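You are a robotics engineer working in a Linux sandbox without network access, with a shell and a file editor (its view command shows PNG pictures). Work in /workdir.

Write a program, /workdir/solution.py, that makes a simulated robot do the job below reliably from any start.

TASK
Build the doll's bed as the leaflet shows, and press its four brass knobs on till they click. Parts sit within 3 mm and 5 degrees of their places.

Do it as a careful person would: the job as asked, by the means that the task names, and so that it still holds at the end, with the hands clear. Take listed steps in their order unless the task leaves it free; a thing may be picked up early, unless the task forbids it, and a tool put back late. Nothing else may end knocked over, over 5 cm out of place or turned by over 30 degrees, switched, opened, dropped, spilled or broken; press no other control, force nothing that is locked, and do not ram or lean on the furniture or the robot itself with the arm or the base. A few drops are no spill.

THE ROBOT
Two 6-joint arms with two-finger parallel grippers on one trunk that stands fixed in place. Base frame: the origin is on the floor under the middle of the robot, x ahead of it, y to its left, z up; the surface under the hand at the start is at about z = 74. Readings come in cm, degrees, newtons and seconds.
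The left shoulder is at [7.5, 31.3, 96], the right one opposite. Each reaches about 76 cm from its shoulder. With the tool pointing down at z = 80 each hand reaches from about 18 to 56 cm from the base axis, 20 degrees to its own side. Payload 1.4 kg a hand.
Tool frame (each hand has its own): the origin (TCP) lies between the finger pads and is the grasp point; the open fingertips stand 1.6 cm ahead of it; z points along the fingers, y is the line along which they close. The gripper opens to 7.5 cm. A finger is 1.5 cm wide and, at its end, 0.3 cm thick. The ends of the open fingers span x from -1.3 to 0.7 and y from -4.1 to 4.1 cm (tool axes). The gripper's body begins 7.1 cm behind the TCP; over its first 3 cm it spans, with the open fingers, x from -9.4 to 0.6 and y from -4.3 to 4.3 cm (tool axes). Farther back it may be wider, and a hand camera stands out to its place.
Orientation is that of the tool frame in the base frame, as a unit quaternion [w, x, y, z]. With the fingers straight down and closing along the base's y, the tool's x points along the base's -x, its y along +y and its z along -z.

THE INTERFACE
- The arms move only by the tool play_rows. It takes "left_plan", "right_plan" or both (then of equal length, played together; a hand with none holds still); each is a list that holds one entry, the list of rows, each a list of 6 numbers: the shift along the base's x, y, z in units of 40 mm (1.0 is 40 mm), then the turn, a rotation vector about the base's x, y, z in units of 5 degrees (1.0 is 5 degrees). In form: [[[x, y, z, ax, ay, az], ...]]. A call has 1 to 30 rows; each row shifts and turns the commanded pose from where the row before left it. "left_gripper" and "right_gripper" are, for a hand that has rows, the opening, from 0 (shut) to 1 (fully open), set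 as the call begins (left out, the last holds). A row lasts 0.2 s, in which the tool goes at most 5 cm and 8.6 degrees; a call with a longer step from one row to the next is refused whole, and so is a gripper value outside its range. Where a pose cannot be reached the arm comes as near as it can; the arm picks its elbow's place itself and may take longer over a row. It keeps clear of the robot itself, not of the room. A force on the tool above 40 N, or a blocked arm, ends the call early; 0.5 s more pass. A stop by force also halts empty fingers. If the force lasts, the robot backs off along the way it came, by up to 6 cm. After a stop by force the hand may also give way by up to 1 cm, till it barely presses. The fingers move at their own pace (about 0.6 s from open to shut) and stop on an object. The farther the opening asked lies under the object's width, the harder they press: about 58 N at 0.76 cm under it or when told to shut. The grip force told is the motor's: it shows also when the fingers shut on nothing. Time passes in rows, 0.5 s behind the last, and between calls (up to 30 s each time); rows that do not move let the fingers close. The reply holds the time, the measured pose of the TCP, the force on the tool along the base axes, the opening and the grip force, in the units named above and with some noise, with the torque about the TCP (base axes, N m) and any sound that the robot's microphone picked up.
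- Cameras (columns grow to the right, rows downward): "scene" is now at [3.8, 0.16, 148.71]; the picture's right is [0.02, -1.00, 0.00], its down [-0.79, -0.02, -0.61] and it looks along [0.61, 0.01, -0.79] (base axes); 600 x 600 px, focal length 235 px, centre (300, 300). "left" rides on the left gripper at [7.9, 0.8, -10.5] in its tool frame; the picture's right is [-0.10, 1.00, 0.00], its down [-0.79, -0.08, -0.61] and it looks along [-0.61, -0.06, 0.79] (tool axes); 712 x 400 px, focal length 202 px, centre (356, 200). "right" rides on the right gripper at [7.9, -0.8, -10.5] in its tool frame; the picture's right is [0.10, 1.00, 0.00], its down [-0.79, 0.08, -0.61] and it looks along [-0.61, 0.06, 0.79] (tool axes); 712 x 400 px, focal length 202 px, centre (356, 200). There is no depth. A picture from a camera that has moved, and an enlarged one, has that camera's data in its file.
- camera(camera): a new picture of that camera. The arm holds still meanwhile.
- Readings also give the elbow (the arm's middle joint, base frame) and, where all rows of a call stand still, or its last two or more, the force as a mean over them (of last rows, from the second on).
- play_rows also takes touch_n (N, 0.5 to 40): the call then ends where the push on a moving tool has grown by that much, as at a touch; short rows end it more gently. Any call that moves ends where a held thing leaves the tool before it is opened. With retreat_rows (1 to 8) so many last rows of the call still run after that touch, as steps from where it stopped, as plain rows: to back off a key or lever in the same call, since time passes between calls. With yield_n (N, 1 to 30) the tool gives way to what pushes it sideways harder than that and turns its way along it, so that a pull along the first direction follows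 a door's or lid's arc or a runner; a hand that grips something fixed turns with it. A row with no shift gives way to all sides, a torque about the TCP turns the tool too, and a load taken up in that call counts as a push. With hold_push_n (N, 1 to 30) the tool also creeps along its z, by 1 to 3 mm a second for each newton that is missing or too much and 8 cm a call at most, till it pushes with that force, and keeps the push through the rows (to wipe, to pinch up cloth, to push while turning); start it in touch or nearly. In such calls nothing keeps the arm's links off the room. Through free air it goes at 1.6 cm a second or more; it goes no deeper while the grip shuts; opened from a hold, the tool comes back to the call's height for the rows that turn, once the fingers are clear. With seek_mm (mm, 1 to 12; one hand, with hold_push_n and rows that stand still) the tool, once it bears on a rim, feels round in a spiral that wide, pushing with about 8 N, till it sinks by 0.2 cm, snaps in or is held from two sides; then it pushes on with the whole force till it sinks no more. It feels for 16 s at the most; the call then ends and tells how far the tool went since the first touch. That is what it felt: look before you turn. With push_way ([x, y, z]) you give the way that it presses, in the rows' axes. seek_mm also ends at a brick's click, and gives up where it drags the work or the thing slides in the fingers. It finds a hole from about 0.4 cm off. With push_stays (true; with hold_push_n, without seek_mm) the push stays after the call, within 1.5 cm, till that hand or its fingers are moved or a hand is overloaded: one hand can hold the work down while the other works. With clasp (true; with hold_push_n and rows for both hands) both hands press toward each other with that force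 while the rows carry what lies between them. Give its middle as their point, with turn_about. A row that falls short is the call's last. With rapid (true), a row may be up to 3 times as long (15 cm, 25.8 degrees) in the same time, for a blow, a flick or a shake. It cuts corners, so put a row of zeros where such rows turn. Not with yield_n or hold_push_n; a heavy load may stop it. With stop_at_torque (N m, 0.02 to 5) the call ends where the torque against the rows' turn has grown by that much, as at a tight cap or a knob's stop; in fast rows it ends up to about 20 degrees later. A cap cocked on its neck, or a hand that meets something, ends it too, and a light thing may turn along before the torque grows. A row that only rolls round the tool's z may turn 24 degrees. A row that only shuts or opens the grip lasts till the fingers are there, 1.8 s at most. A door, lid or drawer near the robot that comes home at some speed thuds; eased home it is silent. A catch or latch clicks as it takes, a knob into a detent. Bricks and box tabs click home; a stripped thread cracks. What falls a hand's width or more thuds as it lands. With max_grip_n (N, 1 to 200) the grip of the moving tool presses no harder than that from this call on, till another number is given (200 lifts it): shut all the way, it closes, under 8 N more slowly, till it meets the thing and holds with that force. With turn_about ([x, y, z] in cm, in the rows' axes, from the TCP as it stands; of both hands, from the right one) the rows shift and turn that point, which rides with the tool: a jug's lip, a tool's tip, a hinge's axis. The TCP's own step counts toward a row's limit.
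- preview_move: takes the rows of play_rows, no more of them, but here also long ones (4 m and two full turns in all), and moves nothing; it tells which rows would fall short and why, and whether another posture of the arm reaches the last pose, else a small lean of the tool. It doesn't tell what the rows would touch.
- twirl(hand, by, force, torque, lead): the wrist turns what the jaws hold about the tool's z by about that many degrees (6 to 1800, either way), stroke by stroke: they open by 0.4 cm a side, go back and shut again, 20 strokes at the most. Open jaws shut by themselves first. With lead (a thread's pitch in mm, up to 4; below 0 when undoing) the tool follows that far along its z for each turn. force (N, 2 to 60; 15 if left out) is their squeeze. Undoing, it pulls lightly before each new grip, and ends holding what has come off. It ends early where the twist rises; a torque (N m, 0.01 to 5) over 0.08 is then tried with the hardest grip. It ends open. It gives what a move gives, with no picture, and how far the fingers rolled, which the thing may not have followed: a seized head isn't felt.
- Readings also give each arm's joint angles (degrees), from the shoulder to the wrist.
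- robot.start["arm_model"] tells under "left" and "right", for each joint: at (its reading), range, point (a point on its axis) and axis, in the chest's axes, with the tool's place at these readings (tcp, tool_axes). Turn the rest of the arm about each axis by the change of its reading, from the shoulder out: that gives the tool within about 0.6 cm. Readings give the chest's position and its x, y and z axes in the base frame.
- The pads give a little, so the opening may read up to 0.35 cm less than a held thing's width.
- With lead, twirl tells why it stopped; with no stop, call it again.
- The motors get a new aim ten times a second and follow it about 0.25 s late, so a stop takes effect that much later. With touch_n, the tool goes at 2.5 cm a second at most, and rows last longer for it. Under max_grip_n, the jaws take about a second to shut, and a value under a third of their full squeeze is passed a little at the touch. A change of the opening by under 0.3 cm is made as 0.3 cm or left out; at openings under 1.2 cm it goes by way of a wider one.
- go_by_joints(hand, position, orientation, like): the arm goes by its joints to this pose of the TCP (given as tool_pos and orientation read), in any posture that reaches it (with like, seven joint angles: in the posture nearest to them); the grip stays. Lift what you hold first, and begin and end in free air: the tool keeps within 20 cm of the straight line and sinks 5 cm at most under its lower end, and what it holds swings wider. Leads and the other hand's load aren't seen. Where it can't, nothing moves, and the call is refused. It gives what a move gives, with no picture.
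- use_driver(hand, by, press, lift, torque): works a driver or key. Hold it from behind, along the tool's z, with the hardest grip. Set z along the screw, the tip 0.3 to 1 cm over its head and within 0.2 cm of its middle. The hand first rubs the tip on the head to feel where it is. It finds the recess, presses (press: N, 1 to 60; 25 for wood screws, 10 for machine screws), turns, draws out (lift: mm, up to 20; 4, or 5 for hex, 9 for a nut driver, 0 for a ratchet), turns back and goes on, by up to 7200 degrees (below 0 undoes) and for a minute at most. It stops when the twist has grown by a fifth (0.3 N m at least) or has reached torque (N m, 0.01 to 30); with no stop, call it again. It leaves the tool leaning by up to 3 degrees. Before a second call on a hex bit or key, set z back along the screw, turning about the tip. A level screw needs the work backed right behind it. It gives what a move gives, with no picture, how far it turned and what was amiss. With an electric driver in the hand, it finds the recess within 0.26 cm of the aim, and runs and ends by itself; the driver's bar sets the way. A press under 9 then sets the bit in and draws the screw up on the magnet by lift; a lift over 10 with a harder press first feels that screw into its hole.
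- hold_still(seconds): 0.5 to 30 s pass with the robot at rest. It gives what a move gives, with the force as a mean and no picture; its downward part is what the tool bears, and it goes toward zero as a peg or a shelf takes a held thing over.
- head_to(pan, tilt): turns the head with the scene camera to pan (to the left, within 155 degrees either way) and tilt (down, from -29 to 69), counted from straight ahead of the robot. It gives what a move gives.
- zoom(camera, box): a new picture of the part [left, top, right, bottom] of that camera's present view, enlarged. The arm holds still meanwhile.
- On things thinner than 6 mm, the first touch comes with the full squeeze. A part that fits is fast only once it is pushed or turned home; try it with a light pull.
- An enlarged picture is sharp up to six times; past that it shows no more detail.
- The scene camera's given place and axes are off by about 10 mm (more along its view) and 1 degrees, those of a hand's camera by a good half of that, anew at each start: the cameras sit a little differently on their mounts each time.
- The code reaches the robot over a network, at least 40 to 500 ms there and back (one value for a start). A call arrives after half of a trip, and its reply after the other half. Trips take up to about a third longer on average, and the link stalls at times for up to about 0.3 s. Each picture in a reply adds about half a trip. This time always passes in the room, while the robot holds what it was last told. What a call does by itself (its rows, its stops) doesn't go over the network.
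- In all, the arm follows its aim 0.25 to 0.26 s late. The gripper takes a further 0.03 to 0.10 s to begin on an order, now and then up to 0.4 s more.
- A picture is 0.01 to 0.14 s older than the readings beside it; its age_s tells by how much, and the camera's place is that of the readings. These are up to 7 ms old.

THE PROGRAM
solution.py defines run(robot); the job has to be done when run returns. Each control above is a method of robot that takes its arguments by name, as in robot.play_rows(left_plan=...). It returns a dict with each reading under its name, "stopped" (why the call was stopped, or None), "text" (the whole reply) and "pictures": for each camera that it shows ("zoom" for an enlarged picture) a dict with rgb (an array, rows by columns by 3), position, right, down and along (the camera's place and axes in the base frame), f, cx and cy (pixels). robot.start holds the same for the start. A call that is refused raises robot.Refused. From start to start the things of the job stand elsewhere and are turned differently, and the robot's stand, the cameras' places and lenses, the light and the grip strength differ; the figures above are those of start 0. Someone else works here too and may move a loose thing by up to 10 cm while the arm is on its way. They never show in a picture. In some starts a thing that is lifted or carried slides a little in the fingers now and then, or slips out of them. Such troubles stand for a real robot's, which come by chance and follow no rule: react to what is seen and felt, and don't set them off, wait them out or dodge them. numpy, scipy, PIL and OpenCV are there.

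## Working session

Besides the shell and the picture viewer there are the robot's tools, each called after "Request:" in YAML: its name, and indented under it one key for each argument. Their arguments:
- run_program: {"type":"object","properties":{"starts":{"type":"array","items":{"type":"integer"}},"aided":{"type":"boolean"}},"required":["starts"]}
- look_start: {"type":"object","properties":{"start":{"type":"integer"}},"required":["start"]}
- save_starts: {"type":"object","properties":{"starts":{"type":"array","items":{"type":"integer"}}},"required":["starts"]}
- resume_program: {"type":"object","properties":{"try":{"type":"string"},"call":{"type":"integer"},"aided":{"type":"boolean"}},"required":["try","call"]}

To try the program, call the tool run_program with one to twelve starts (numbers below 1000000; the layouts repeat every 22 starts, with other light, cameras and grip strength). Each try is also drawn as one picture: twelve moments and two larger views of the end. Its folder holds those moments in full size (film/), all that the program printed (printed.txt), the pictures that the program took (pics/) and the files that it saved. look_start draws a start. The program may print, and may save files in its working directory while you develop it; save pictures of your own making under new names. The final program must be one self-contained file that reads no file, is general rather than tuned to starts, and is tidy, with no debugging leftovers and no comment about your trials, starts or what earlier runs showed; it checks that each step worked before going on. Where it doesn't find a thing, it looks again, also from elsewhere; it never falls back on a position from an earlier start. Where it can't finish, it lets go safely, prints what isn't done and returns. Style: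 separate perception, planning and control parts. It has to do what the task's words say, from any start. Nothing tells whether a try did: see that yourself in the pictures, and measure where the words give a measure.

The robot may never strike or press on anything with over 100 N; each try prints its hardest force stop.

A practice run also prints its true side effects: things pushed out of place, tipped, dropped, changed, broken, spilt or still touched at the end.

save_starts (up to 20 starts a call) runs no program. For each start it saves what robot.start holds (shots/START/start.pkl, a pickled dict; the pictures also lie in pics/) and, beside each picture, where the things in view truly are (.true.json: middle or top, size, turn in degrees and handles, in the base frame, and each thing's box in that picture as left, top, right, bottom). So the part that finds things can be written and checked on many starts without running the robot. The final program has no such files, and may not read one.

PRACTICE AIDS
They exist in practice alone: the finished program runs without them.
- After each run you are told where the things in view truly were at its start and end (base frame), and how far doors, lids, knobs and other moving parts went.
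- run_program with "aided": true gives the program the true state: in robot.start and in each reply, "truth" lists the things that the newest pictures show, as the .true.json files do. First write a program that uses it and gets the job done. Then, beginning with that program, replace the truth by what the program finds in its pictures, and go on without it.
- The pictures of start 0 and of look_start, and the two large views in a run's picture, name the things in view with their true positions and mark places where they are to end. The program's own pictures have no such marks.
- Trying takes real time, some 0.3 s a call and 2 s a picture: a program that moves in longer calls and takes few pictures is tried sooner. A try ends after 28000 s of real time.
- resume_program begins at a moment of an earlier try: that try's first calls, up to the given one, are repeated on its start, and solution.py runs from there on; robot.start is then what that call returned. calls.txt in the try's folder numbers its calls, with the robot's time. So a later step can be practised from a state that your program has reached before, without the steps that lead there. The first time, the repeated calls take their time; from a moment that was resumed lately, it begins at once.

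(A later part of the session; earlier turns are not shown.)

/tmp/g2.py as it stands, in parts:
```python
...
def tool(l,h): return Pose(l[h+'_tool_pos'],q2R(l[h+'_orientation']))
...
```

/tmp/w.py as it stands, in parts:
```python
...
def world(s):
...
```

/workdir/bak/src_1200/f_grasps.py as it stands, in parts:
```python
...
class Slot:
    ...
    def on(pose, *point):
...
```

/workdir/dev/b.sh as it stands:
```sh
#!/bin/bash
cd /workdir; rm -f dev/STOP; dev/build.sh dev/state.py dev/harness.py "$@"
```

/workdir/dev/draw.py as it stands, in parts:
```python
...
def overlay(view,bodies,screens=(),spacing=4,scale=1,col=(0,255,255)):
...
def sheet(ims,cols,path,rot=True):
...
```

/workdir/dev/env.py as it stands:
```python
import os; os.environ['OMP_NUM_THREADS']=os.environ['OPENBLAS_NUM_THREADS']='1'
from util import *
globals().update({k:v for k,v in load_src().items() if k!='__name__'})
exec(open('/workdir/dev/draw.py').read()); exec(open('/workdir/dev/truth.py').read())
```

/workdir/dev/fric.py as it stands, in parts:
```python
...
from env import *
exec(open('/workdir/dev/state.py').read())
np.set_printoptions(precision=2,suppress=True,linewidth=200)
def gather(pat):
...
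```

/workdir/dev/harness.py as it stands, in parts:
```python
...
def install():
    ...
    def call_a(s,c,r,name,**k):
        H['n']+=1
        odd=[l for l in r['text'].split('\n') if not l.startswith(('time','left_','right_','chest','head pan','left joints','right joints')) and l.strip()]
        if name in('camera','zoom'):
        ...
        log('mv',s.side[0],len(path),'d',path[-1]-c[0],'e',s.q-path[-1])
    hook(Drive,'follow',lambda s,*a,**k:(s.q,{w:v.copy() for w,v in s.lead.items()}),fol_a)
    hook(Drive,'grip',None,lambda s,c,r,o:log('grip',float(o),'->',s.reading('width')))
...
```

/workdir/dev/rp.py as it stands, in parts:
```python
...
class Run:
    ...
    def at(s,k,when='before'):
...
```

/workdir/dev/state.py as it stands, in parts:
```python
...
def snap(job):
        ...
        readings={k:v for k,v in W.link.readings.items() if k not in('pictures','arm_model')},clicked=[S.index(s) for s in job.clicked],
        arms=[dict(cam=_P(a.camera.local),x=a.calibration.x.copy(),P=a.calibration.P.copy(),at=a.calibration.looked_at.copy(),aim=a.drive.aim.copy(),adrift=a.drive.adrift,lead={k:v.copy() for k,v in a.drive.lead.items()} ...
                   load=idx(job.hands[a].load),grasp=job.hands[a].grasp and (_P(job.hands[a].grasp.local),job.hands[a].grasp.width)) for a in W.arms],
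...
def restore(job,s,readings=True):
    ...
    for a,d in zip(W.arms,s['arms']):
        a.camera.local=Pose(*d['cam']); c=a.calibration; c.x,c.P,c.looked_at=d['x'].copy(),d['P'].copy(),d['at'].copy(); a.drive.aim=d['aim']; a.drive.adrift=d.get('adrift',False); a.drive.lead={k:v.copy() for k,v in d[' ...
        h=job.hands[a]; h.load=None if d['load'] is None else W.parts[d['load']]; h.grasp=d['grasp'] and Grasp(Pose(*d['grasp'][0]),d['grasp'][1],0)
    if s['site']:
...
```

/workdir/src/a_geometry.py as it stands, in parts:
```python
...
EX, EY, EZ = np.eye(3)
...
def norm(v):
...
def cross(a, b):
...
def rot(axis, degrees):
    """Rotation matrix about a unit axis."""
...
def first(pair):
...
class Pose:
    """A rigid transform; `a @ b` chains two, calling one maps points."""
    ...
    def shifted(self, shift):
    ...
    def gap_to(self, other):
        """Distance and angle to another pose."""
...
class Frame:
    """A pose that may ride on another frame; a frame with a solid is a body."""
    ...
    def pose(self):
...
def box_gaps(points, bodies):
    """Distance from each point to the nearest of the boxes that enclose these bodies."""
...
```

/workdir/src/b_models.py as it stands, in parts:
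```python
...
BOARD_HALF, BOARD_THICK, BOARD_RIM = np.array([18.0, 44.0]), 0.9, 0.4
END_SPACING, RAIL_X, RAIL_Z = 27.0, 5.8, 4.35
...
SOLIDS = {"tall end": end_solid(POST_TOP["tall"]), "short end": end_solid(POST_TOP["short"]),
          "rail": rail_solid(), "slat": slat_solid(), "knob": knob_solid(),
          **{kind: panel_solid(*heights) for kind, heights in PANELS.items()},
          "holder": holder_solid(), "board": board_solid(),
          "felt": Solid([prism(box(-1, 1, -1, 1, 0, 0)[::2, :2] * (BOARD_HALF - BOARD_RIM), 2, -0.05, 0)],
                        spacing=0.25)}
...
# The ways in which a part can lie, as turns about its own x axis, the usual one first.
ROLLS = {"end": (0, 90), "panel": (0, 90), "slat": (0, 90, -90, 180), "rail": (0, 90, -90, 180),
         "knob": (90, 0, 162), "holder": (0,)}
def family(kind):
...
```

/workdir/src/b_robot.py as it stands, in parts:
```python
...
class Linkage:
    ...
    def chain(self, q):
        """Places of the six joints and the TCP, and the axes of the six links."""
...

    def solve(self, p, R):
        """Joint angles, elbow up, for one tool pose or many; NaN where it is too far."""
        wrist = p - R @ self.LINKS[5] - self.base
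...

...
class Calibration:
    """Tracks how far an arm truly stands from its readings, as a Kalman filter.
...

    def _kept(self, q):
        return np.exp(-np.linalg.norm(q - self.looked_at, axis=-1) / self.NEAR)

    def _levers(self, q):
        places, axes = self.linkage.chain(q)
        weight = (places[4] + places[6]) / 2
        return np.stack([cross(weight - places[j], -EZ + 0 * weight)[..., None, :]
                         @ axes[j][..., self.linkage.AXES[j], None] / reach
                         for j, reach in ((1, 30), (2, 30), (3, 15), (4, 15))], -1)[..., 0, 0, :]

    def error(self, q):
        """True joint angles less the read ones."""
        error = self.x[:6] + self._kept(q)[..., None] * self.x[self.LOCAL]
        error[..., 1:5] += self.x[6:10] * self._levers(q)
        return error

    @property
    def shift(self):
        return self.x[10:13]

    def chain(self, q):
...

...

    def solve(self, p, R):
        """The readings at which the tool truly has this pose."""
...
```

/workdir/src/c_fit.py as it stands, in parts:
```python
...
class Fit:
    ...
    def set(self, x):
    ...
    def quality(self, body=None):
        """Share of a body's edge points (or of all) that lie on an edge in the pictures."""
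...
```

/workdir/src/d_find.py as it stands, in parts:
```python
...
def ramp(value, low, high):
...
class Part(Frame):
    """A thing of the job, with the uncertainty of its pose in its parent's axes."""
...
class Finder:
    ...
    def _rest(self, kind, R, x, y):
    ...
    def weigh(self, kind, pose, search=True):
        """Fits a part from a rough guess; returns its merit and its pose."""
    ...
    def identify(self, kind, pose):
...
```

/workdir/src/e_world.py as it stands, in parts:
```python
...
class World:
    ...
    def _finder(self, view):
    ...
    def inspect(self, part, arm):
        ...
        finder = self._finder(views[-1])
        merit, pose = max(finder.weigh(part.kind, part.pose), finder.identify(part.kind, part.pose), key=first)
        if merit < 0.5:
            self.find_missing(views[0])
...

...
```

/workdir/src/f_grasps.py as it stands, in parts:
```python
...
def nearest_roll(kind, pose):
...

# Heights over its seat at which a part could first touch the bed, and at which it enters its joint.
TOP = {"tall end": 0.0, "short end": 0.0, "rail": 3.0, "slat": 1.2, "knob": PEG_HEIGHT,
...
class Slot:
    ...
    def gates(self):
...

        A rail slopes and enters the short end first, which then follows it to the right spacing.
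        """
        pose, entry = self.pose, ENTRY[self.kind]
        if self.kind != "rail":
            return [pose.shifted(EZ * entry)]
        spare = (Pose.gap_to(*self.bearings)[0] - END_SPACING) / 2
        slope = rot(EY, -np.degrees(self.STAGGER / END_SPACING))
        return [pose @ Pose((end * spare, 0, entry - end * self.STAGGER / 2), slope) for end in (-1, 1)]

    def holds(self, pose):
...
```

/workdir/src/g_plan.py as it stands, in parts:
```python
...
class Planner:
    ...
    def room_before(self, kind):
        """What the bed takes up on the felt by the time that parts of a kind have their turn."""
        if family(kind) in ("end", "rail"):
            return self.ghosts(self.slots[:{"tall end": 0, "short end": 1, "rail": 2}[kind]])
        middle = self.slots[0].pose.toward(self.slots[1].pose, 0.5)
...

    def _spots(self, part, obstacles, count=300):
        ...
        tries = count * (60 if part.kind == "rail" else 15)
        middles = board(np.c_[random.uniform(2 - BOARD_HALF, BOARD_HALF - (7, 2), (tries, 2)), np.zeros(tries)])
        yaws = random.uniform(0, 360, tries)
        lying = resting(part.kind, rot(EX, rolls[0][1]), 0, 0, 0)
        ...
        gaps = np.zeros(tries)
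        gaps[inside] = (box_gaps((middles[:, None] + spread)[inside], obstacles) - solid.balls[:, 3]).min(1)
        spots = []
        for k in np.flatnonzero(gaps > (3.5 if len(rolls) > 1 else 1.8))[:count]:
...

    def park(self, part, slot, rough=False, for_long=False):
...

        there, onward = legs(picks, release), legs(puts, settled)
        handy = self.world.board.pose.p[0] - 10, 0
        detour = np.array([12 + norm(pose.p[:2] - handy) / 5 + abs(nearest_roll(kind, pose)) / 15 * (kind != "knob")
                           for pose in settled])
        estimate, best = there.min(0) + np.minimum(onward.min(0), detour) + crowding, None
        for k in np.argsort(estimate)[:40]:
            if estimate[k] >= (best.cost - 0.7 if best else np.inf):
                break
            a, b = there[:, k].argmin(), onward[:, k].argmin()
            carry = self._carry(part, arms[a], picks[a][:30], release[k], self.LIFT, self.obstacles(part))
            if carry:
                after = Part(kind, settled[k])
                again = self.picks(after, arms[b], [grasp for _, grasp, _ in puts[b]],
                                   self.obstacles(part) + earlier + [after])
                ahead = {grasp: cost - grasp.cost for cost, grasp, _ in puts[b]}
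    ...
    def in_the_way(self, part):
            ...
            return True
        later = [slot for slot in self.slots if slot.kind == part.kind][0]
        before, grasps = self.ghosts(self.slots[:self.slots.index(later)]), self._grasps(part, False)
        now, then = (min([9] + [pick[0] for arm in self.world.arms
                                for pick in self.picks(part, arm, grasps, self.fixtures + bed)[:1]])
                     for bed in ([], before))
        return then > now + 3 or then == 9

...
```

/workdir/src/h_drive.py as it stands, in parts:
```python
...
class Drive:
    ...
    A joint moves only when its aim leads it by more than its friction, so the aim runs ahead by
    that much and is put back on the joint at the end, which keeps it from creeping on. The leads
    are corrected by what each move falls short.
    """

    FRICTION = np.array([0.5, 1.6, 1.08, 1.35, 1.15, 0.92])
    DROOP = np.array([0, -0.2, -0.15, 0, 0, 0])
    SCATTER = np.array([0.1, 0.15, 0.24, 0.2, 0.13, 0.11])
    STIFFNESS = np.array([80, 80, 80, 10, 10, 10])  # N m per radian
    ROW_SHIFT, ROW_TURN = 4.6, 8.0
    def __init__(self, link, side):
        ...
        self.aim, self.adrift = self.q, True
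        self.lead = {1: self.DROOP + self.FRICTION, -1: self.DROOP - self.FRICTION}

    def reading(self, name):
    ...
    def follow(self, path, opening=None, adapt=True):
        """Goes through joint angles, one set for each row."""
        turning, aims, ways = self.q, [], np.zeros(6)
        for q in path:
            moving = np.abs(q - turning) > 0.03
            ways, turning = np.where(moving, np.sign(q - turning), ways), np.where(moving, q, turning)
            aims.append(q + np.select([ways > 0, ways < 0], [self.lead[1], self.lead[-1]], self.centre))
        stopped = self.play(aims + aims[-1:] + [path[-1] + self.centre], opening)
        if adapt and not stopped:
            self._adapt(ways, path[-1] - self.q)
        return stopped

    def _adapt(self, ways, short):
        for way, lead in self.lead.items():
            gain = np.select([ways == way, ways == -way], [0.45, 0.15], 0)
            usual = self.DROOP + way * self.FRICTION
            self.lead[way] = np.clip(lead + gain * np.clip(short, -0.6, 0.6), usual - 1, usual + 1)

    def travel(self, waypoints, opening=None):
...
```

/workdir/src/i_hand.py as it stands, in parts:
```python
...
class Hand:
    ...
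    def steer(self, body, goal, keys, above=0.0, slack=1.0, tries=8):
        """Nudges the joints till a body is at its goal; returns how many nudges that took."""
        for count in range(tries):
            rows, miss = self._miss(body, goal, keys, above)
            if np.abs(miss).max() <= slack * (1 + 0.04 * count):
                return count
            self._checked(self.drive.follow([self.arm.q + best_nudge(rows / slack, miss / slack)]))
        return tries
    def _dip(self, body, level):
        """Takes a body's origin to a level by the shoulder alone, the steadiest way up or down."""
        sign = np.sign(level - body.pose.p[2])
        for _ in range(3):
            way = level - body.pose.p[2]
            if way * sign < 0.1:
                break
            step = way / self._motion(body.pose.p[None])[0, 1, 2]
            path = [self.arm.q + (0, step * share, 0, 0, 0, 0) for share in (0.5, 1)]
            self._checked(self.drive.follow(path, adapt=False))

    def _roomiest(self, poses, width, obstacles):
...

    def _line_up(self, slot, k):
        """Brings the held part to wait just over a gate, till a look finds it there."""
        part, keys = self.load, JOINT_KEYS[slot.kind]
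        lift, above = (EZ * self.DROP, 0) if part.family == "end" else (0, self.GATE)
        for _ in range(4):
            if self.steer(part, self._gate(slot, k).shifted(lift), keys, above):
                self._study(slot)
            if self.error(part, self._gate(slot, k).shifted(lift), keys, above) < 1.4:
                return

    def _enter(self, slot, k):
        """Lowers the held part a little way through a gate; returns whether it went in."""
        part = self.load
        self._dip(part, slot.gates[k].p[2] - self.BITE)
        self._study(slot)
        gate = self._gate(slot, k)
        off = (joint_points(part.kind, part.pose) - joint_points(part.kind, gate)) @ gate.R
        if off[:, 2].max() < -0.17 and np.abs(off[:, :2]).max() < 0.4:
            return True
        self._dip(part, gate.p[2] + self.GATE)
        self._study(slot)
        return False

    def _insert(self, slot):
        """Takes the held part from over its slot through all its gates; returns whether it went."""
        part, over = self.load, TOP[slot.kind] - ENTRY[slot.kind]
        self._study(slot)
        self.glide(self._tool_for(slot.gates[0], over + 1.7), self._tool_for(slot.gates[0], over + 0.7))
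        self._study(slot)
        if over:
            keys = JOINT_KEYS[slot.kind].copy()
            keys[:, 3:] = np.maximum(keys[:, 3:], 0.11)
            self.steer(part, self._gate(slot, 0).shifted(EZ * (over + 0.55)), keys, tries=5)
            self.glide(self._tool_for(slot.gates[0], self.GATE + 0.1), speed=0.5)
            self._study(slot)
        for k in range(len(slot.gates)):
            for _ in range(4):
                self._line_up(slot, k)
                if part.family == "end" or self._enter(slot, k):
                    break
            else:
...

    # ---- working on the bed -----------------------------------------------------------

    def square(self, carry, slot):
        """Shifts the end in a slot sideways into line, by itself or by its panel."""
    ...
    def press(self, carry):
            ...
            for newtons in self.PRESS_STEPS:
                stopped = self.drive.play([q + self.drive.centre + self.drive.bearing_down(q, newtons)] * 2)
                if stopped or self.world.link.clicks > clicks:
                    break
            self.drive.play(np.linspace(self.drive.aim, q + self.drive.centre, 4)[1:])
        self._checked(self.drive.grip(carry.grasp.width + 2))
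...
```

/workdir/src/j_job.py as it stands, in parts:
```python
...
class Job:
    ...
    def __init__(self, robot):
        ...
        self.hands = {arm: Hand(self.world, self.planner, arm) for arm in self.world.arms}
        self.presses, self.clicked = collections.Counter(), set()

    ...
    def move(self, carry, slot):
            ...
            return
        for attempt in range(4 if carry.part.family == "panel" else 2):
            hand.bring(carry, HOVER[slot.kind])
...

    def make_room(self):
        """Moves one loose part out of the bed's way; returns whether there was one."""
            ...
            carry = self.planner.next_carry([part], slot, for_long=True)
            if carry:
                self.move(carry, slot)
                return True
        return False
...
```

```bash
cd /workdir && cat > /tmp/i.py <<'EOF'
import sys; sys.path.insert(0,'/workdir/dev')
from rp import *
np.set_printoptions(precision=2,suppress=True,linewidth=200)
ims=[]
for s in (0,1,2,3,4,7,8,9):
    r=Run(f'013_start{s}'); last=None
    for x in r.R:
        if x['t']=='fit': last=x
        if x['t']=='inspect' and x['after']['parts'][-1]['kind'] in('rail','slat') and len(x['after']['parts'])>len(last['after']['parts']):
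            V,arm,_=r.at(last['k'],'after'); d=x['after']['parts'][-1]; kind=d['kind']; pose=Pose(*d['local']); F=r.W._finder(V[0]); m=pose(SOLIDS[kind].centre)
            R=[F.weigh(kind,F._rest(kind,rot(EZ,pose.yaw)@rot(EX,roll),*m[:2])) for roll in ROLLS[kind]]
            print(s,x['n'],kind,np.array([a for a,b in R]))
            if kind=='rail' and R[3][0]>R[0][0] and len(ims)<4:
                for k in (0,3): ims.append(overlay(V[0],[Frame(R[k][1],None,SOLIDS[kind])],r.W.screens,5))
sheet(ims,2,'/tmp/l.png')
EOF
python /tmp/i.py
```

```text
0 124 rail [0.71 0.45 0.4  0.81]
0 131 rail [0.79 0.32 0.46 0.7 ]
0 143 rail [0.87 0.53 0.43 0.92]
1 106 rail [0.81 0.38 0.46 0.71]
1 118 rail [0.9  0.48 0.49 0.75]
1 217 rail [0.84 0.46 0.33 0.68]
1 671 slat [0.9  0.38 0.51 0.72]
1 755 slat [0.82 0.56 0.51 0.64]
1 762 slat [0.94 0.5  0.49 0.72]
1 776 slat [0.92 0.52 0.6  0.69]
1 817 slat [0.93 0.35 0.54 0.78]
1 951 slat [0.81 0.56 0.53 0.69]
1 1071 slat [0.9  0.51 0.59 0.62]
2 130 rail [0.87 0.45 0.57 0.9 ]
2 137 rail [0.88 0.44 0.56 0.86]
3 20 slat [0.91 0.43 0.53 0.77]
3 31 slat [0.9  0.44 0.47 0.83]
3 170 rail [0.86 0.51 0.46 0.91]
3 177 rail [0.84 0.4  0.41 0.89]
4 20 slat [0.83 0.37 0.4  0.7 ]
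4 117 rail [0.82 0.47 0.44 0.78]
4 190 rail [0.87 0.4  0.42 0.83]
7 21 slat [0.89 0.61 0.43 0.71]
7 157 rail [0.87 0.37 0.46 0.85]
7 164 rail [0.8  0.46 0.4  0.67]
7 180 rail [0.78 0.48 0.45 0.87]
7 190 rail [0.65 0.49 0.45 0.92]
7 212 rail [0.69 0.51 0.4  0.79]
7 225 rail [0.81 0.49 0.47 0.72]
7 232 rail [0.83 0.43 0.44 0.72]
8 20 slat [0.82 0.55 0.48 0.73]
8 144 rail [0.86 0.28 0.53 0.93]
8 151 rail [0.85 0.51 0.48 0.82]
9 20 slat [0.77 0.42 0.47 0.65]
```

View /tmp/l.png

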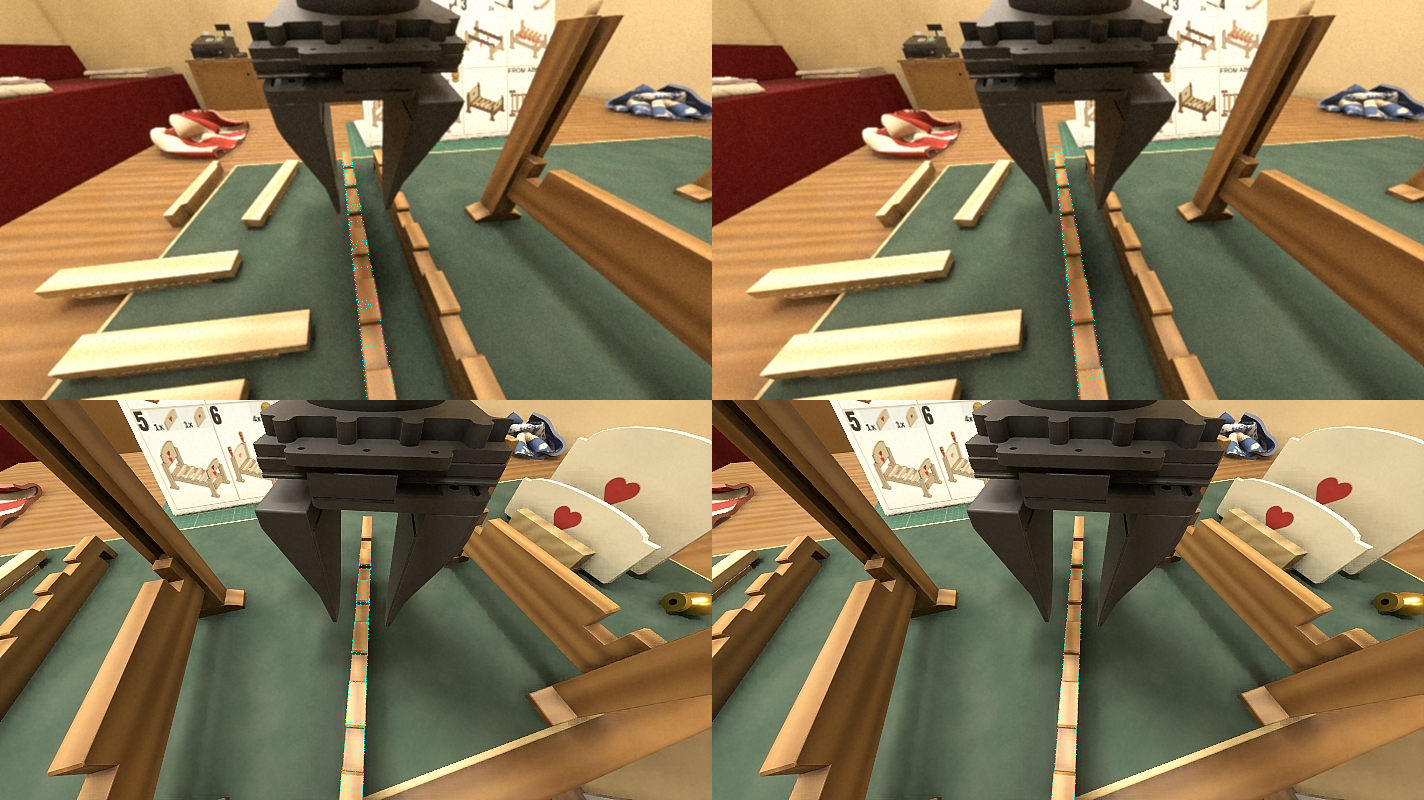

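```bash
cd /workdir && cat > /tmp/p.py <<'EOF'
import sys; sys.path.insert(0,'/workdir/dev')
from rp import *
np.set_printoptions(precision=1,suppress=True,linewidth=200)
r=Run('013_start9'); st=[x for x in r.R if x['t']=='step' and x['n']==49][-1]; restore(r.job,st['state']); P=r.job.planner; W=r.W
print([s.pose.p for s in P.slots[:2]],[ (p.kind,p.pose.p) for p in W.parts if p.kind in('knob','short end','tall end')])
part=[p for p in W.parts if p.kind=='knob' and abs(p.pose.p[0]-54.4)<1][0]
for arm in W.arms:
    for c,g,t in P.picks(part,arm,P._grasps(part,False),P.obstacles())[:6]: print(arm.side,round(c,1),t.R[:,2],t.R[:,0],arm.calibration.solve(t.p,t.R))
slot=P.slots[-1]
for rough in (0,1):
    c=P.park(part,slot,rough,True); print(c and (c.cost,c.settled.p,c.arm.side))
S=P._spots(part,P.obstacles(part)+P.room_before('knob')); print(len(S)); print(np.array([s[0].p[:2] for s in S]).round().astype(int).tolist())
EOF
python /tmp/p.py
```

```text
[array([46.9, 15.6, 74.9]), array([ 47. , -11.4,  74.9])] [('tall end', array([61.7, 19.3, 74.9])), ('short end', array([ 51.4, -15.9,  74.9])), ('knob', array([ 42.6, -28.5,  76. ])), ('knob', array([ 49.4, -40. ,  75.1])), ('knob', array([54.4, -0.5, 76. ])), ('knob', array([ 41.1, -35.8,  76. ]))]
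left 1.9 [ 0.4 -0.2 -0.9] [-0.8  0.3 -0.5] [-33.1  64.7  56.6  32.6  -5.   -9.3]
left 2.3 [ 0.6 -0.3 -0.7] [-0.7  0.3 -0.7] [-34.1  54.6  84.3   0.2  -8.   -8.5]
right 2.3 [ 0.6 -0.3 -0.7] [-0.7  0.3 -0.7] [40.2 61.2 66.6 27.4 39.1 52.3]
right 2.6 [ 0.4 -0.2 -0.9] [-0.8  0.3 -0.5] [36.  68.2 47.4 47.2 25.4 53. ]
(np.float64(20.145146501180243), array([63.3, -1.3, 76. ]), 'right')
(np.float64(22.971506855356978), array([ 41.7, -23.2,  76. ]), 'right')
150
[[60, 40], [61, -36], [62, 9], [64, -6], [49, -19], [64, 2], [65, 11], [61, 11], [61, 16], [64, -5], [46, 22], [60, -11], [62, 6], [47, -21], [65, 12], [65, 13], [47, -21], [62, 3], [60, 4], [61, 14], [60, -9], [62, -1], [63, 4], [62, 23], [63, 13], [66, -7], [64, -20], [60, 11], [61, 12], [55, -20], [65, -28], [40, -20], [64, -23], [65, 12], [59, 38], [44, 22], [64, -4], [60, 15], [53, -21], [60, -3], [64, -14], [43, -19], [62, -10], [43, -24], [64, -2], [64, 4], [63, 3], [38, -21], [39, -21], [60, 2], [62, 14], [62, 39], [60, 3], [64, 2], [64, -33], [63, 6], [65, 0], [61, -35], [52, -20], [64, -20], [62, 3], [61, 8], [60, 2], [65, -1], [65, -2], [65, 41], [42, -23], [48, -36], [64, -7], [65, -6], [62, 16], [43, 21], [66, -35], [63, -3], [61, 39], [45, -33], [62, -36], [63, 38], [45, -34], [62, 36], [64, 10], [64, -8], [63, -12], [62, -6], [65, 8], [61, 11], [62, 6], [60, 1], [40, -21], [62, -7], [60, -3], [61, 2], [62, 8], [39, -25], [41, -24], [61, -3], [48, 22], [65, 23], [63, -35], [39, -25], [63, 39], [60, -9], [62, -36], [63, -8], [45, 23], [60, -12], [65, -22], [58, 22], [51, -20], [48, -36], [64, -9], [49, -20], [57, -36], [60, -36], [41, -24], [61, 36], [41, -24], [64, -3], [45, -22], [39, -25], [60, -9], [64, 37], [62, 4], [66, -33], [63, 13], [63, -1], [63, 39], [65, -14], [63, -9], [62, -35], [65, -1], [42,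 -20], [39, 21], [66, -28], [60, 13], [39, -32], [41, -20], [38, -30], [65, -32], [63, -36], [65, -24], [63, -3], [61, 4], [62, -4], [56, -36], [61, 3], [63, -11], [60, -9], [64, -18], [61, 0]]
```

```bash
cd /workdir && cat > /tmp/f.py <<'EOF'
exec(open('/workdir/dev/fric.py').read())
D=gather('01[23]_*')
from scipy.optimize import least_squares
mad=lambda r:1.48*np.median(np.abs(r))
def lev(L,q,a):
    P,A=L.chain(q); out=[]
    for j in range(6):
        w=(P[4]+P[6])/2
        if j==1: w=(1-a)*w+a*P[2]
        out.append(np.cross(w-P[j],[0,0,-1.])@A[j][:,L.AXES[j]])
    return np.array(out)
for j,a in ((0,0),(1,0),(1,.3),(1,.5),(2,0),(3,0),(4,0),(5,0)):
  for nm,sel in (('small',lambda d:d['rows']<=2),('glide',lambda d:2<d['rows']<10),('travel',lambda d:d['rows']>9)):
    rows=[]
    for d in D:
        w=np.sign(d['last'][j]); got=(d['q']-d['q0'])[j]
        if not sel(d) or abs(d['last'][j])<.1 or abs(got)<.12 or d['run']=='013_start1' and 239<=d['n']<=560 or d['run']=='013_start4' and d['n']>210: continue
        if d['rows']<=3 and got*w<0: continue
        rows.append((w,d['lead'][int(w)][j]-(d['q']-d['goal'])[j],lev(d['L'],d['q'],a)[j]/30))
    w,Y,t=np.array(rows).T; X=np.c_[1+0*w,w,t*(j in(1,2)),w*abs(t)*(j in(1,2,3))]
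    r=least_squares(lambda b:X@b-Y,np.zeros(4),loss='soft_l1',f_scale=.2)
    print(j+1,a,nm,len(Y),r.x,'%.2f'%mad(r.fun),np.percentile(t,[5,50,95]))
EOF
python /tmp/f.py
```

```text
1 0 small 107 [0.01 0.61 0.   0.  ] 0.13 [0. 0. 0.]
1 0 glide 110 [-0.01  0.56  0.    0.  ] 0.11 [0. 0. 0.]
1 0 travel 350 [-0.04  0.54  0.    0.  ] 0.24 [0. 0. 0.]
2 0 small 333 [-0.29  0.53 -0.08  1.03] 0.32 [0.88 1.52 1.87]
2 0 glide 671 [-0.14  0.78 -0.11  0.78] 0.28 [0.89 1.29 1.88]
2 0 travel 455 [ 0.05  0.52 -0.37  1.02] 0.29 [0.36 1.09 1.69]
2 0.3 small 333 [-0.28  0.62 -0.11  1.19] 0.32 [0.69 1.25 1.53]
2 0.3 glide 671 [-0.19  0.82 -0.11  0.92] 0.28 [0.7  1.05 1.55]
2 0.3 travel 455 [-0.1   0.73 -0.3   1.05] 0.28 [0.09 0.85 1.4 ]
2 0.5 small 333 [-0.27  0.73 -0.14  1.31] 0.31 [0.54 1.06 1.31]
2 0.5 glide 671 [-0.23  0.87 -0.09  1.03] 0.28 [0.55 0.89 1.33]
2 0.5 travel 455 [-0.1   0.81 -0.37  1.17] 0.29 [-0.08  0.71  1.21]
3 0 small 119 [ 0.58  0.21 -1.02  0.88] 0.52 [0.73 0.98 1.13]
3 0 glide 699 [ 0.07  0.89 -0.4   0.28] 0.36 [0.56 0.85 1.12]
3 0 travel 376 [-0.34  0.78  0.2   0.31] 0.34 [0.64 0.88 1.04]
4 0 small 326 [-0.25  1.71  0.    0.06] 0.40 [-0.1   0.13  0.42]
4 0 glide 701 [-0.05  1.59 -0.94  0.34] 0.36 [-0.11  0.06  0.33]
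4 0 travel 386 [-0.11  1.35  0.49  0.49] 0.36 [-0.07  0.18  0.4 ]
5 0 small 285 [-0.02  1.3   0.    0.  ] 0.34 [-0.14 -0.01  0.09]
5 0 glide 106 [-0.04  1.28  0.    0.  ] 0.32 [-0.09 -0.    0.07]
5 0 travel 240 [-0.03  1.15  0.    0.  ] 0.33 [-0.16 -0.    0.13]
6 0 small 350 [-0.01  0.99  0.    0.  ] 0.20 [-0.    0.    0.01]
6 0 glide 121 [-0.02  0.95  0.    0.  ] 0.21 [-0.    0.    0.01]
6 0 travel 306 [-0.03  0.97  0.    0.  ] 0.27 [-0. -0.  0.]
```

```bash
cd /workdir && cat > /tmp/f.py <<'EOF'
exec(open('/workdir/dev/fric.py').read())
D=gather('01[23]_*')
F=np.array([.6,.58,.7,1.62,1.28,.98]);FL=np.array([0,.96,.45,0,0,0]);DR=np.array([0,-.2,-.25,-.1,0,0]);DL=np.array([0,-.12,0,0,0,0])
for j in range(6):
    S={}
    for d in D:
        w=np.sign(d['last'][j]); got=(d['q']-d['q0'])[j]
        if abs(d['last'][j])<.1 or abs(got)<.12 or d['run']=='013_start1' and 239<=d['n']<=560 or d['run']=='013_start4' and d['n']>210: continue
        if d['rows']<=3 and got*w<0: continue
        t=np.r_[0,Calibration(d['L'])._levers(d['q']),0][j]
        S.setdefault((d['run'],d['side']),[]).append((w,np.clip(d['lead'][int(w)][j]-(d['q']-d['goal'])[j]-DR[j]-DL[j]*t-w*(F[j]+FL[j]*abs(t)),-.9,.9),d['q'][j],d['rows']))
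    out=f'J{j+1}'
    for same in (1,-1):
        for lo,hi in ((0,.7),(.7,2),(2,6),(6,200)):
            p=np.array([(a[1],b[1]) for s in S.values() for i,b in enumerate(s) for a in s[max(0,i-4):i] if a[0]*b[0]==same and lo<=abs(a[2]-b[2])<hi])
            out+=f' | {np.corrcoef(p.T)[0,1]:.2f}({len(p)})'
        out+='   opp:' if same==1 else ''
    print(out)
EOF
python /tmp/f.py
```

```text
J1 | 0.83(157) | 0.08(67) | -0.01(62) | 0.28(590)   opp: | 0.32(127) | -0.30(49) | -0.06(45) | -0.15(771)
J2 | 0.52(417) | 0.17(402) | 0.24(491) | 0.17(1304)   opp: | 0.28(282) | 0.06(344) | 0.09(618) | -0.10(1578)
J3 | 0.63(127) | 0.25(192) | 0.28(437) | 0.04(1261)   opp: | 0.41(118) | 0.23(162) | 0.23(508) | 0.06(1571)
J4 | 0.48(247) | 0.20(269) | 0.36(496) | 0.13(1503)   opp: | 0.09(227) | -0.08(226) | -0.01(334) | 0.07(1950)
J5 | 0.82(312) | 0.68(138) | 0.38(121) | 0.12(471)   opp: | 0.11(323) | -0.10(107) | -0.11(113) | 0.01(546)
J6 | 0.56(441) | 0.46(116) | 0.19(72) | 0.18(754)   opp: | 0.24(295) | -0.01(136) | -0.09(79) | -0.08(817)
```

```bash
cd /workdir && python - <<'EOF'
import re
def sub(f,a,b,n=1):
    s=open(f).read(); assert s.count(a)>=1,(f,a); assert n!=1 or s.count(a)==1,(f,a,s.count(a)); open(f,'w').write(s.replace(a,b))
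# ---- robot
f='src/b_robot.py'
sub(f,'''    def _levers(self, q):
        places, axes = self.linkage.chain(q)
        weight = (places[4] + places[6]) / 2
        return np.stack([cross(weight - places[j], -EZ + 0 * weight)[..., None, :]
                         @ axes[j][..., self.linkage.AXES[j], None] / reach
                         for j, reach in ((1, 30), (2, 30), (3, 15), (4, 15))], -1)[..., 0, 0, :]

''','')
sub(f,'self._levers(q)','self.linkage.levers(q)',2)
sub(f,'''    def solve(self, p, R):
        """Joint angles, elbow up''','''    def levers(self, q):
        """How much the hand's weight bears on the four middle joints, about 1 for a usual load."""
        places, axes = self.chain(q)
        weight = (places[4] + places[6]) / 2
        return np.stack([cross(weight - places[j], -EZ + 0 * weight)[..., None, :]
                         @ axes[j][..., self.AXES[j], None] / reach
                         for j, reach in ((1, 30), (2, 30), (3, 15), (4, 15))], -1)[..., 0, 0, :]

    def solve(self, p, R):
        """Joint angles, elbow up''')
# ---- drive
f='src/h_drive.py'
sub(f,'''    that much and is put back on the joint at the end, which keeps it from creeping on. The leads
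    are corrected by what each move falls short.
    """

    FRICTION = np.array([0.5, 1.6, 1.08, 1.35, 1.15, 0.92])
    DROOP = np.array([0, -0.2, -0.15, 0, 0, 0])
    SCATTER = np.array([0.1, 0.15, 0.24, 0.2, 0.13, 0.11])
''','''    that much and is put back on the joint at the end, which keeps it from creeping on. Friction
    grows with the load and is uneven, so the leads are corrected by what each move falls short:
    a little for good, and more for as long as the joint stays near that angle.
    """

    FRICTION = np.array([0.6, 0.58, 0.7, 1.6, 1.26, 0.98])
    FRICTION_BY_LOAD = np.array([0, 0.96, 0.45, 0, 0, 0])
    DROOP = np.array([0, -0.35, -0.25, -0.1, 0, 0])
    SCATTER = np.array([0.1, 0.16, 0.36, 0.24, 0.13, 0.11])
''')
sub(f,'''        self.lead = {1: self.DROOP + self.FRICTION, -1: self.DROOP - self.FRICTION}
''','''        self.lasting, self.passing, self.learnt_at = np.zeros((2, 6)), np.zeros((2, 6)), self.q
''')
sub(f,'''    @property
    def centre(self):
        return (self.lead[1] + self.lead[-1]) / 2
''','''    def _kept(self, q):
        return np.exp(-np.abs(q - self.learnt_at) / 1.5)

    def leads(self, q):
        """By how much the aims have to lead at these angles: forward, and backward."""
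        friction = self.FRICTION + self.FRICTION_BY_LOAD * np.abs(np.r_[0, self.linkage.levers(q), 0])
        return self.DROOP + [friction, -friction] + self.lasting + self._kept(q) * self.passing

    def idle(self, q):
        """The aims that leave the joints at rest at these angles."""
        return q + self.DROOP + self.lasting.mean(0)
''')
sub(f,'''        turning, aims, ways = self.q, [], np.zeros(6)
        for q in path:
            moving = np.abs(q - turning) > 0.03
            ways, turning = np.where(moving, np.sign(q - turning), ways), np.where(moving, q, turning)
            aims.append(q + np.select([ways > 0, ways < 0], [self.lead[1], self.lead[-1]], self.centre))
        stopped = self.play(aims + aims[-1:] + [path[-1] + self.centre], opening)
        if adapt and not stopped:
            self._adapt(ways, path[-1] - self.q)
        return stopped

    def _adapt(self, ways, short):
        for way, lead in self.lead.items():
            gain = np.select([ways == way, ways == -way], [0.45, 0.15], 0)
            usual = self.DROOP + way * self.FRICTION
            self.lead[way] = np.clip(lead + gain * np.clip(short, -0.6, 0.6), usual - 1, usual + 1)
''','''        start = turning = self.q
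        aims, ways = [], np.zeros(6)
        for q in path:
            moving = np.abs(q - turning) > 0.03
            ways, turning = np.where(moving, np.sign(q - turning), ways), np.where(moving, q, turning)
            aims.append(np.select([ways > 0, ways < 0], list(q + self.leads(q)), self.idle(q)))
        stopped = self.play(aims + aims[-1:] + [self.idle(path[-1])], opening)
        if adapt and not stopped:
            self._adapt(ways, path[-1], np.abs(self.q - start) < 0.08)
        return stopped

    def _adapt(self, ways, goal, stuck):
        short, used = np.clip(goal - self.q, -0.6, 0.6), np.array([ways > 0, ways < 0])
        gain = np.where(stuck, 0.95 * used, 0.6 * used + 0.2 * used[::-1])
        self.passing = np.clip(self._kept(goal) * self.passing + gain * short, -0.9, 0.9)
        self.lasting = np.clip(self.lasting + 0.06 * used * ~stuck * short, -0.5, 0.5)
        self.learnt_at = goal
''')
# ---- models
sub('src/b_models.py','"rail": (0, 90, -90, 180),','"rail": (0, 90, -90),')
# ---- world
sub('src/e_world.py','''        merit, pose = max(finder.weigh(part.kind, part.pose), finder.identify(part.kind, part.pose), key=first)
''','''        as_known, afresh = finder.weigh(part.kind, part.pose), finder.identify(part.kind, part.pose)
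        merit, pose = afresh if afresh[0] > as_known[0] + 0.04 * (part.kind != "knob") else as_known
''')
# ---- gates
f='src/f_grasps.py'
sub(f,'''# Heights over its seat at which a part could first touch the bed, and at which it enters its joint.''','''# Heights over its seat at which a part could first touch the bed, and at which it enters its joint.''')
sub(f,'''        A rail slopes and enters the short end first, which then follows it to the right spacing.
        """
        pose, entry = self.pose, ENTRY[self.kind]
        if self.kind != "rail":
            return [pose.shifted(EZ * entry)]
        spare = (Pose.gap_to(*self.bearings)[0] - END_SPACING) / 2
        slope = rot(EY, -np.degrees(self.STAGGER / END_SPACING))
        return [pose @ Pose((end * spare, 0, entry - end * self.STAGGER / 2), slope) for end in (-1, 1)]
''','''        A rail slopes, so that it meets one thing at a time: the notch of the short end and of the
        tall one, and then the bar of each. The short end follows it to the right spacing.
        """
        pose, entry = self.pose, ENTRY[self.kind]
        if self.kind != "rail":
            return [pose.shifted(EZ * entry)]
        spare, half = (Pose.gap_to(*self.bearings)[0] - END_SPACING) / 2, self.STAGGER / 2
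        slope = rot(EY, -np.degrees(self.STAGGER / END_SPACING))
        return [pose @ Pose((along, 0, height), slope) for along, height in (
            (-spare, TOP["rail"] + half), (-spare, TOP["rail"] - half), (-spare, entry + half), (spare, entry - half))]

    def keys(self, gate):
        """What counts in lining up for a gate; a notch leaves a rail free along its length."""
        return JOINT_KEYS[self.kind] * (1, 1, 1, 4 if self.kind == "rail" and gate < 2 else 1, 1, 1)
''')
# ---- hand
f='src/i_hand.py'
sub(f,'''        for count in range(tries):
            rows, miss = self._miss(body, goal, keys, above)
            if np.abs(miss).max() <= slack * (1 + 0.04 * count):
                return count
''','''        errors = []
        for count in range(tries):
            rows, miss = self._miss(body, goal, keys, above)
            errors.append(np.abs(miss).max() / slack)
            caught = count > 2 and min(errors[-3:]) > max(2.5, 0.8 * errors[-4])
            if caught or errors[-1] <= 1 + 0.04 * count:
                return count
''')
sub(f,'''        sign = np.sign(level - body.pose.p[2])
        for _ in range(3):
            way = level - body.pose.p[2]
            if way * sign < 0.1:
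                break
            step = way / self._motion(body.pose.p[None])[0, 1, 2]
            path = [self.arm.q + (0, step * share, 0, 0, 0, 0) for share in (0.5, 1)]
            self._checked(self.drive.follow(path, adapt=False))
''','''        sign = np.sign(level - body.pose.p[2])
        for count in range(4):
            way = level - body.pose.p[2]
            if way * sign < 0.12:
                break
            step = (way + sign * 0.2 * count) / self._motion(body.pose.p[None])[0, 1, 2]
            path = [self.arm.q + (0, step * share, 0, 0, 0, 0) for share in (0.5, 1)]
            self._checked(self.drive.follow(path, adapt=False))
''')
s=open(f).read(); a=s.index('    def _line_up('); b=s.index('    # ---- working on the bed')
s=s[:a]+'''    def _line_up(self, slot, k):
        """Brings the held part to wait just over a gate; returns whether a look finds it about there."""
        part, keys, errors = self.load, slot.keys(k), [np.inf]
        lift, above = (EZ * self.DROP, 0) if part.family == "end" else (0, self.GATE)
        for _ in range(4):
            if self.steer(part, self._gate(slot, k).shifted(lift), keys, above):
                self._study(slot)
            errors.append(self.error(part, self._gate(slot, k).shifted(lift), keys, above))
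            if errors[-1] < 1.4 or min(errors[-2:]) > 3.5:
                break
        return errors[-1] < 3.5

    def _enter(self, slot, k):
        """Lowers the held part a little way through a gate; returns whether it went in."""
        part = self.load
        self._dip(part, slot.gates[k].p[2] - self.BITE)
        self._study(slot)
        gate = self._gate(slot, k)
        off = (joint_points(part.kind, part.pose) - joint_points(part.kind, gate)) @ gate.R
        if off[:, 2].min() < -0.2 and off[:, 2].max() < -0.1 and np.abs(off[:, :2]).max() < 0.45:
            return True
        self._dip(part, gate.p[2] + self.GATE)
        self._study(slot)
        return False

    def _insert(self, slot):
        """Takes the held part from over its slot through all its gates; returns whether it went."""
        part = self.load
        clear = max(slot.pose.p[2] + TOP[slot.kind] - slot.gates[0].p[2], 0) + 0.9
        self._study(slot)
        self.glide(self._tool_for(slot.gates[0], clear + 1.0), self._tool_for(slot.gates[0], clear + 0.1))
        self._study(slot)
        self.steer(part, self._gate(slot, 0), slot.keys(0), clear, slack=2.2, tries=4)
        for k in range(len(slot.gates)):
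            for _ in range(4):
                if not self._line_up(slot, k):
                    return False
                if part.family == "end" or self._enter(slot, k):
                    break
            else:
                return False
        return True

    def _back_out(self, slot):
        """Lifts the held part clear of its joint; if the bed comes along, puts both back."""
        part, low = self.load, self.arm.tool.pose
        self.rise(max(slot.pose.p[2] + HOVER[part.kind] - part.pose.p[2], 0.5))
        fit = self.world.study(self.arm, joint_points(part.kind, slot.gates[0]), {part: part.doubt * 2})
        if any(fit.quality(support.part) < self.world.POOR for support in slot.supports):
            self.glide(low)
            self.let_go(part.pose, self.planner.LIFT)
            raise Setback(f"the {part.kind} stuck in its joint")

    def seat(self, slot):
        """Puts the held part in its slot and lets go, or else lifts it clear; returns which."""
        part, inside = self.load, False
        try:
            inside = self._insert(slot)
        finally:
            if self.load is not None and not inside:
                self._back_out(slot)
        if inside:
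            height = part.pose.p[2] - slot.pose.p[2]
            if height > 1:
                for level in np.linspace(height, 0.6, int(height / 3) + 2)[1:]:
                    self.glide(self._tool_for(slot.pose, level), speed=0.6)
            self.let_go(nearest_twin(part.kind, slot.pose, part.pose), self.planner.LIFT - 1.5 * (part.kind == "knob"))
        return inside

'''+s[b:]
s=s.replace("self.drive.play([q + self.drive.centre + self.drive.bearing_down(q, newtons)] * 2)","self.drive.play([self.drive.idle(q) + self.drive.bearing_down(q, newtons)] * 2)").replace("q + self.drive.centre, 4)","self.drive.idle(q), 4)")
open(f,'w').write(s)
# ---- plan
f='src/g_plan.py'
sub(f,'''        if family(kind) in ("end", "rail"):
            return self.ghosts''','''        if family(kind) == "end" or kind == "rail" and self.slots[1].part is None:
            return self.ghosts''')
sub(f,'''        middles = board(np.c_[random.uniform(2 - BOARD_HALF, BOARD_HALF - (7, 2), (tries, 2)), np.zeros(tries)])
''','''        shares = random.random((tries, 2)) ** (1.6, 1)
        middles = board(np.c_[2 - BOARD_HALF + shares * (2 * BOARD_HALF - (9, 4)), np.zeros(tries)])
''')
sub(f,'''        gaps[inside] = (box_gaps((middles[:, None] + spread)[inside], obstacles) - solid.balls[:, 3]).min(1)
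''','''        gaps[inside] = np.min([box_gaps((middles[:, None] + spread)[inside] + EZ * rise, obstacles) - solid.balls[:, 3]
                               for rise in (0, self.LIFT)], (0, 2))
''')
sub(f,'''        handy = self.world.board.pose.p[0] - 10, 0
        detour = np.array([12 + norm(pose.p[:2] - handy) / 5 + abs(nearest_roll(kind, pose)) / 15 * (kind != "knob")
                           for pose in settled])
        estimate, best = there.min(0) + np.minimum(onward.min(0), detour) + crowding, None
        for k in np.argsort(estimate)[:40]:
            if estimate[k] >= (best.cost - 0.7 if best else np.inf):
                break
''','''        away = np.array([[norm((pose.p - arm.linkage.base)[:2]) for pose in settled] for arm in arms])
        detour = (12 + away.max(0) / 20 + 10 * ramp(away.min(0), 44, 62)
                  + [abs(nearest_roll(kind, pose)) / 15 * (kind != "knob") for pose in settled])
        hopeful, safe = (there.min(0) + ahead + crowding for ahead in (np.minimum(onward.min(0), detour), detour))
        best = None
        for k in dict.fromkeys([*np.argsort(hopeful)[:40], *np.argsort(safe)[:20]]):
            if hopeful[k] >= (best.cost - 0.7 if best else np.inf):
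                continue
''')
sub(f,'''            if carry:
                after = Part(kind, settled[k])
                again''','''            after = Part(kind, settled[k])
            if carry and not (for_long and self.in_the_way(after)):
                again''')
sub(f,'''        later = [slot for slot in self.slots if slot.kind == part.kind][0]
        before, grasps = self.ghosts(self.slots[:self.slots.index(later)]), self._grasps(part, False)
        now, then = (min([9] + [pick[0] for arm in self.world.arms
                                for pick in self.picks(part, arm, grasps, self.fixtures + bed)[:1]])
                     for bed in ([], before))
''','''        turn = [slot.kind for slot in self.slots].index(part.kind) + (part.kind == "rail" and bool(self.slots[1].part))
        before = [Frame(slot.actual, None, SOLIDS[slot.kind]) for slot in self.slots[:turn]]
        now, then = (min([9] + [pick[0] for arm in self.world.arms for pick in
                                self.picks(part, arm, self._grasps(part, False), self.fixtures + bed)[:1]])
                     for bed in ([], before))
''')
# ---- job
f='src/j_job.py'
s=open(f).read(); a=s.index('    def make_room('); b=s.index('    def square(')
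s=s[:a]+'''    def make_room(self, parts):
        """Moves one of these parts out of the bed's way; returns whether it did."""
        for part in parts:
            slot = [slot for slot in self.planner.slots if slot.kind == part.kind][-1]
            carry = self.cleared[part] < 2 and self.planner.next_carry([part], slot, for_long=True)
            if carry:
                self.cleared[part] += 1
                self.move(carry, slot)
                return True
        return False

    def fill(self, slot):
        """Makes one move toward filling a slot; until the frame stands, parts in its way go first."""
        planner, loose = self.planner, self.world.loose
        blocking = list(filter(planner.in_the_way, loose())) if slot in planner.slots[:4] else []
        urgent = [part for part in blocking if part.kind == slot.kind]
        carry = planner.next_carry(urgent, slot) or planner.next_carry(loose(slot.kind), slot)
        if self.make_room([part for part in blocking if not (carry and part is carry.part)]):
            return
        if carry is None:
            self.search(slot.kind)
            raise Setback(f"no {slot.kind} was within reach")
        self.move(carry, slot)

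'''+s[b:]
s=s.replace("self.presses, self.clicked = collections.Counter(), set()","self.cleared, self.presses, self.clicked = collections.Counter(), collections.Counter(), set()")
s=s.replace('''4 if carry.part.family == "panel" else 2''','''4 if carry.part.family == "panel" else 3''')
open(f,'w').write(s)
# ---- dev
sub('dev/harness.py',"(s.q,{w:v.copy() for w,v in s.lead.items()}),fol_a)","(s.q,dict(zip((1,-1),s.leads(a[0][-1])))),fol_a)")
sub('dev/harness.py',"'left joints','right joints'))","'left joints','right joints','stops so far'))")
sub('dev/state.py',"lead={k:v.copy() for k,v in a.drive.lead.items()},","lead=(a.drive.lasting.copy(),a.drive.passing.copy(),a.drive.learnt_at.copy()),")
sub('dev/state.py',"; a.drive.lead={k:v.copy() for k,v in d['lead'].items()}\n","\n        if isinstance(d['lead'],tuple): a.drive.lasting,a.drive.passing,a.drive.learnt_at=d['lead']\n")
EOF
grep -n "lead\|centre" dev/mock.py dev/dry.py; cat dev/dry.py dev/dryall.sh
```

```text
dev/dry.py:12:        k=KIND.get(t['name']); c=t['centre']
import sys; sys.path.insert(0,'/workdir/dev')
from svy import *
class FD:
    def __init__(s,side,st): s.side=side; s.linkage=Linkage(st['arm_model'][side],st['chest position']); s.q=np.array([5*np.sign(s.linkage.base[1]),-35,85,75,0,0.])
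    def reading(s,n): return 7.5
class FL:
    def __init__(s,st): s.readings=dict(st)
def true_world(s):
    st=pickle.load(open(f'/workdir/shots/{s}/start.pkl','rb')); W=World(FL(st),[FD(h,st) for h in('left','right')])
    T=truth_list(s,survey(s)) if s in SURV else truth_all(s); rng=np.random.default_rng(s)
    for t in T:
        k=KIND.get(t['name']); c=t['centre']
        if k is None: continue
        if k=='board': W.board.local=flat_pose(c[0],c[1],74.9,0); continue
        yaw=t['yaw']+(0 if k in('rail','slat') else 90)
        if k=='knob': R=rot(EZ,t['yaw'])@rot(EX,162 if t['tilt']>120 else 90)
        else: R=rot(EZ,yaw)@rot(EX,90 if t['tilt']>60 else 0)
        p=Part(k,resting(k,R,c[0],c[1],t['foot_top_z'][0] if k!='knob' else c[2]-(1.1 if t['tilt']<120 else 1.4)))
        if k=='tall end': p.local=flat_pose(*p.pose.p,0)
        if k=='holder': W.holder=p
        else: W.parts.append(p)
    return W
def do(P,c,log,tag,slot=None):
    W=P.world; a=c.arm
    for o in W.arms:
        if o is not a: o.drive.q=rest_joints(o)
    W.update()
    q=a.calibration.solve(c.pick.p+EZ*P.LIFT,c.pick.R); r1=P.route(a,P.vantage(a,c.pick.shifted(EZ*P.LIFT),c.grasp.span+2),c.grasp.span+2); a.drive.q=q; W.update()
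    c.part.place(Pose(c.part.pose.p+EZ*P.LIFT,c.part.pose.R)); c.part.parent=a.tool; c.part.local=c.grasp.local.inv
    t=c.release@c.grasp.local; q=a.calibration.solve(t.p+EZ*(HOVER[c.part.kind] if c.settled is None else P.LIFT),t.R); r2=P.route(a,P.vantage(a,a.calibration.pose(q),c.grasp.width,c.part),c.grasp.width,c.part); a.drive.q=a.calibration.solve(t.p+EZ*P.LIFT,t.R); W.update()
    lo=''
    if slot is not None and c.settled is None and slot.kind!='tall end':
        qa=a.drive.q; a.drive.q=q; W.update(); o=[x for x in W.arms if x is not a][0]; ql=P.lookout(o,slot); lo='!L' if ql is None else '' if P.route(o,ql,7.5) else '!LR'; a.drive.q=qa; W.update()
    c.part.place(c.settled or c.release)
    ln=np.degrees(np.arccos(-t.R[2,2])); lp=np.degrees(np.arccos(-c.pick.R[2,2]))
    log.append(f"{tag}{a.side[0].upper()}{c.cost:.0f}"+'~'*c.grasp.rough+(f'<{lp:.0f}/{ln:.0f}>' if VERB else '')+('' if r1 else '!R1')+('' if r2 else '!R2')+lo)
def desc(L): return str([(p.middle[:2].round().astype(int).tolist(),round(p.pose.yaw),round(p.pose.tilt)) for p in L])
def dry(s):
    W=true_world(s); P=Planner(W); t0=time.time(); P.choose_site(); log=[f'{s} b{W.board.pose.p[:2].round()} n{len(W.parts)} y{P.slots[0].pose.p[1]-13.5:.0f} {time.time()-t0:.0f}s']; n=0
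    for rounds in range(12):
        way=[p for p in W.loose() if P.in_the_way(p)]
        if not way: break
        c=next(filter(None,(P.next_carry([p],[sl for sl in P.slots if sl.kind==p.kind][-1],True) for p in way)),None)
        if not c: log.append('CANTCLEAR '+way[0].kind+desc(way)); break
        do(P,c,log,'c'+c.part.family[0]); n+=1
    for sl in P.slots:
        for k in range(4):
            L=W.loose(sl.kind)
            if not L: break
            c=P.next_carry(L,sl)
            if not c: log.append('FAIL '+sl.name+desc(L)); break
            do(P,c,log,c.part.family[0] if c.settled is None else '_',sl); n+=1
            if c.settled is None:
                c.part.local=sl.pose; c.part.slot=sl; sl.part=c.part
                if sl.kind=='knob': pr=P.handle(c.part); log[-1]+=f'/{pr.cost:.0f}' if pr else 'NOPRESS'
                if sl in P.slots[3:4]+P.slots[8:9]+P.slots[10:11]+P.slots[14:]: h=P.handle(P.slots[10].part or P.slots[1].part); log[-1]+=f'[sq{h.cost:.0f}]' if h else '[NOSQ]'
                break
        else: log.append('LOOP '+sl.name+desc(L))
    print(' '.join(log),f'= {n} {time.time()-t0:.0f}s'); return W,P
VERB=0
if __name__=='__main__':
    for s in ([int(a) for a in sys.argv[1:]] or range(20)): dry(s)
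cd /workdir; (python dev/dry.py 0 1 2 3 4 5 6 7 8 9 > /tmp/o1 2>&1 &  python dev/dry.py 10 11 12 13 14 15 16 17 18 19 > /tmp/o2 2>&1; wait); cat /tmp/o1 /tmp/o2
```

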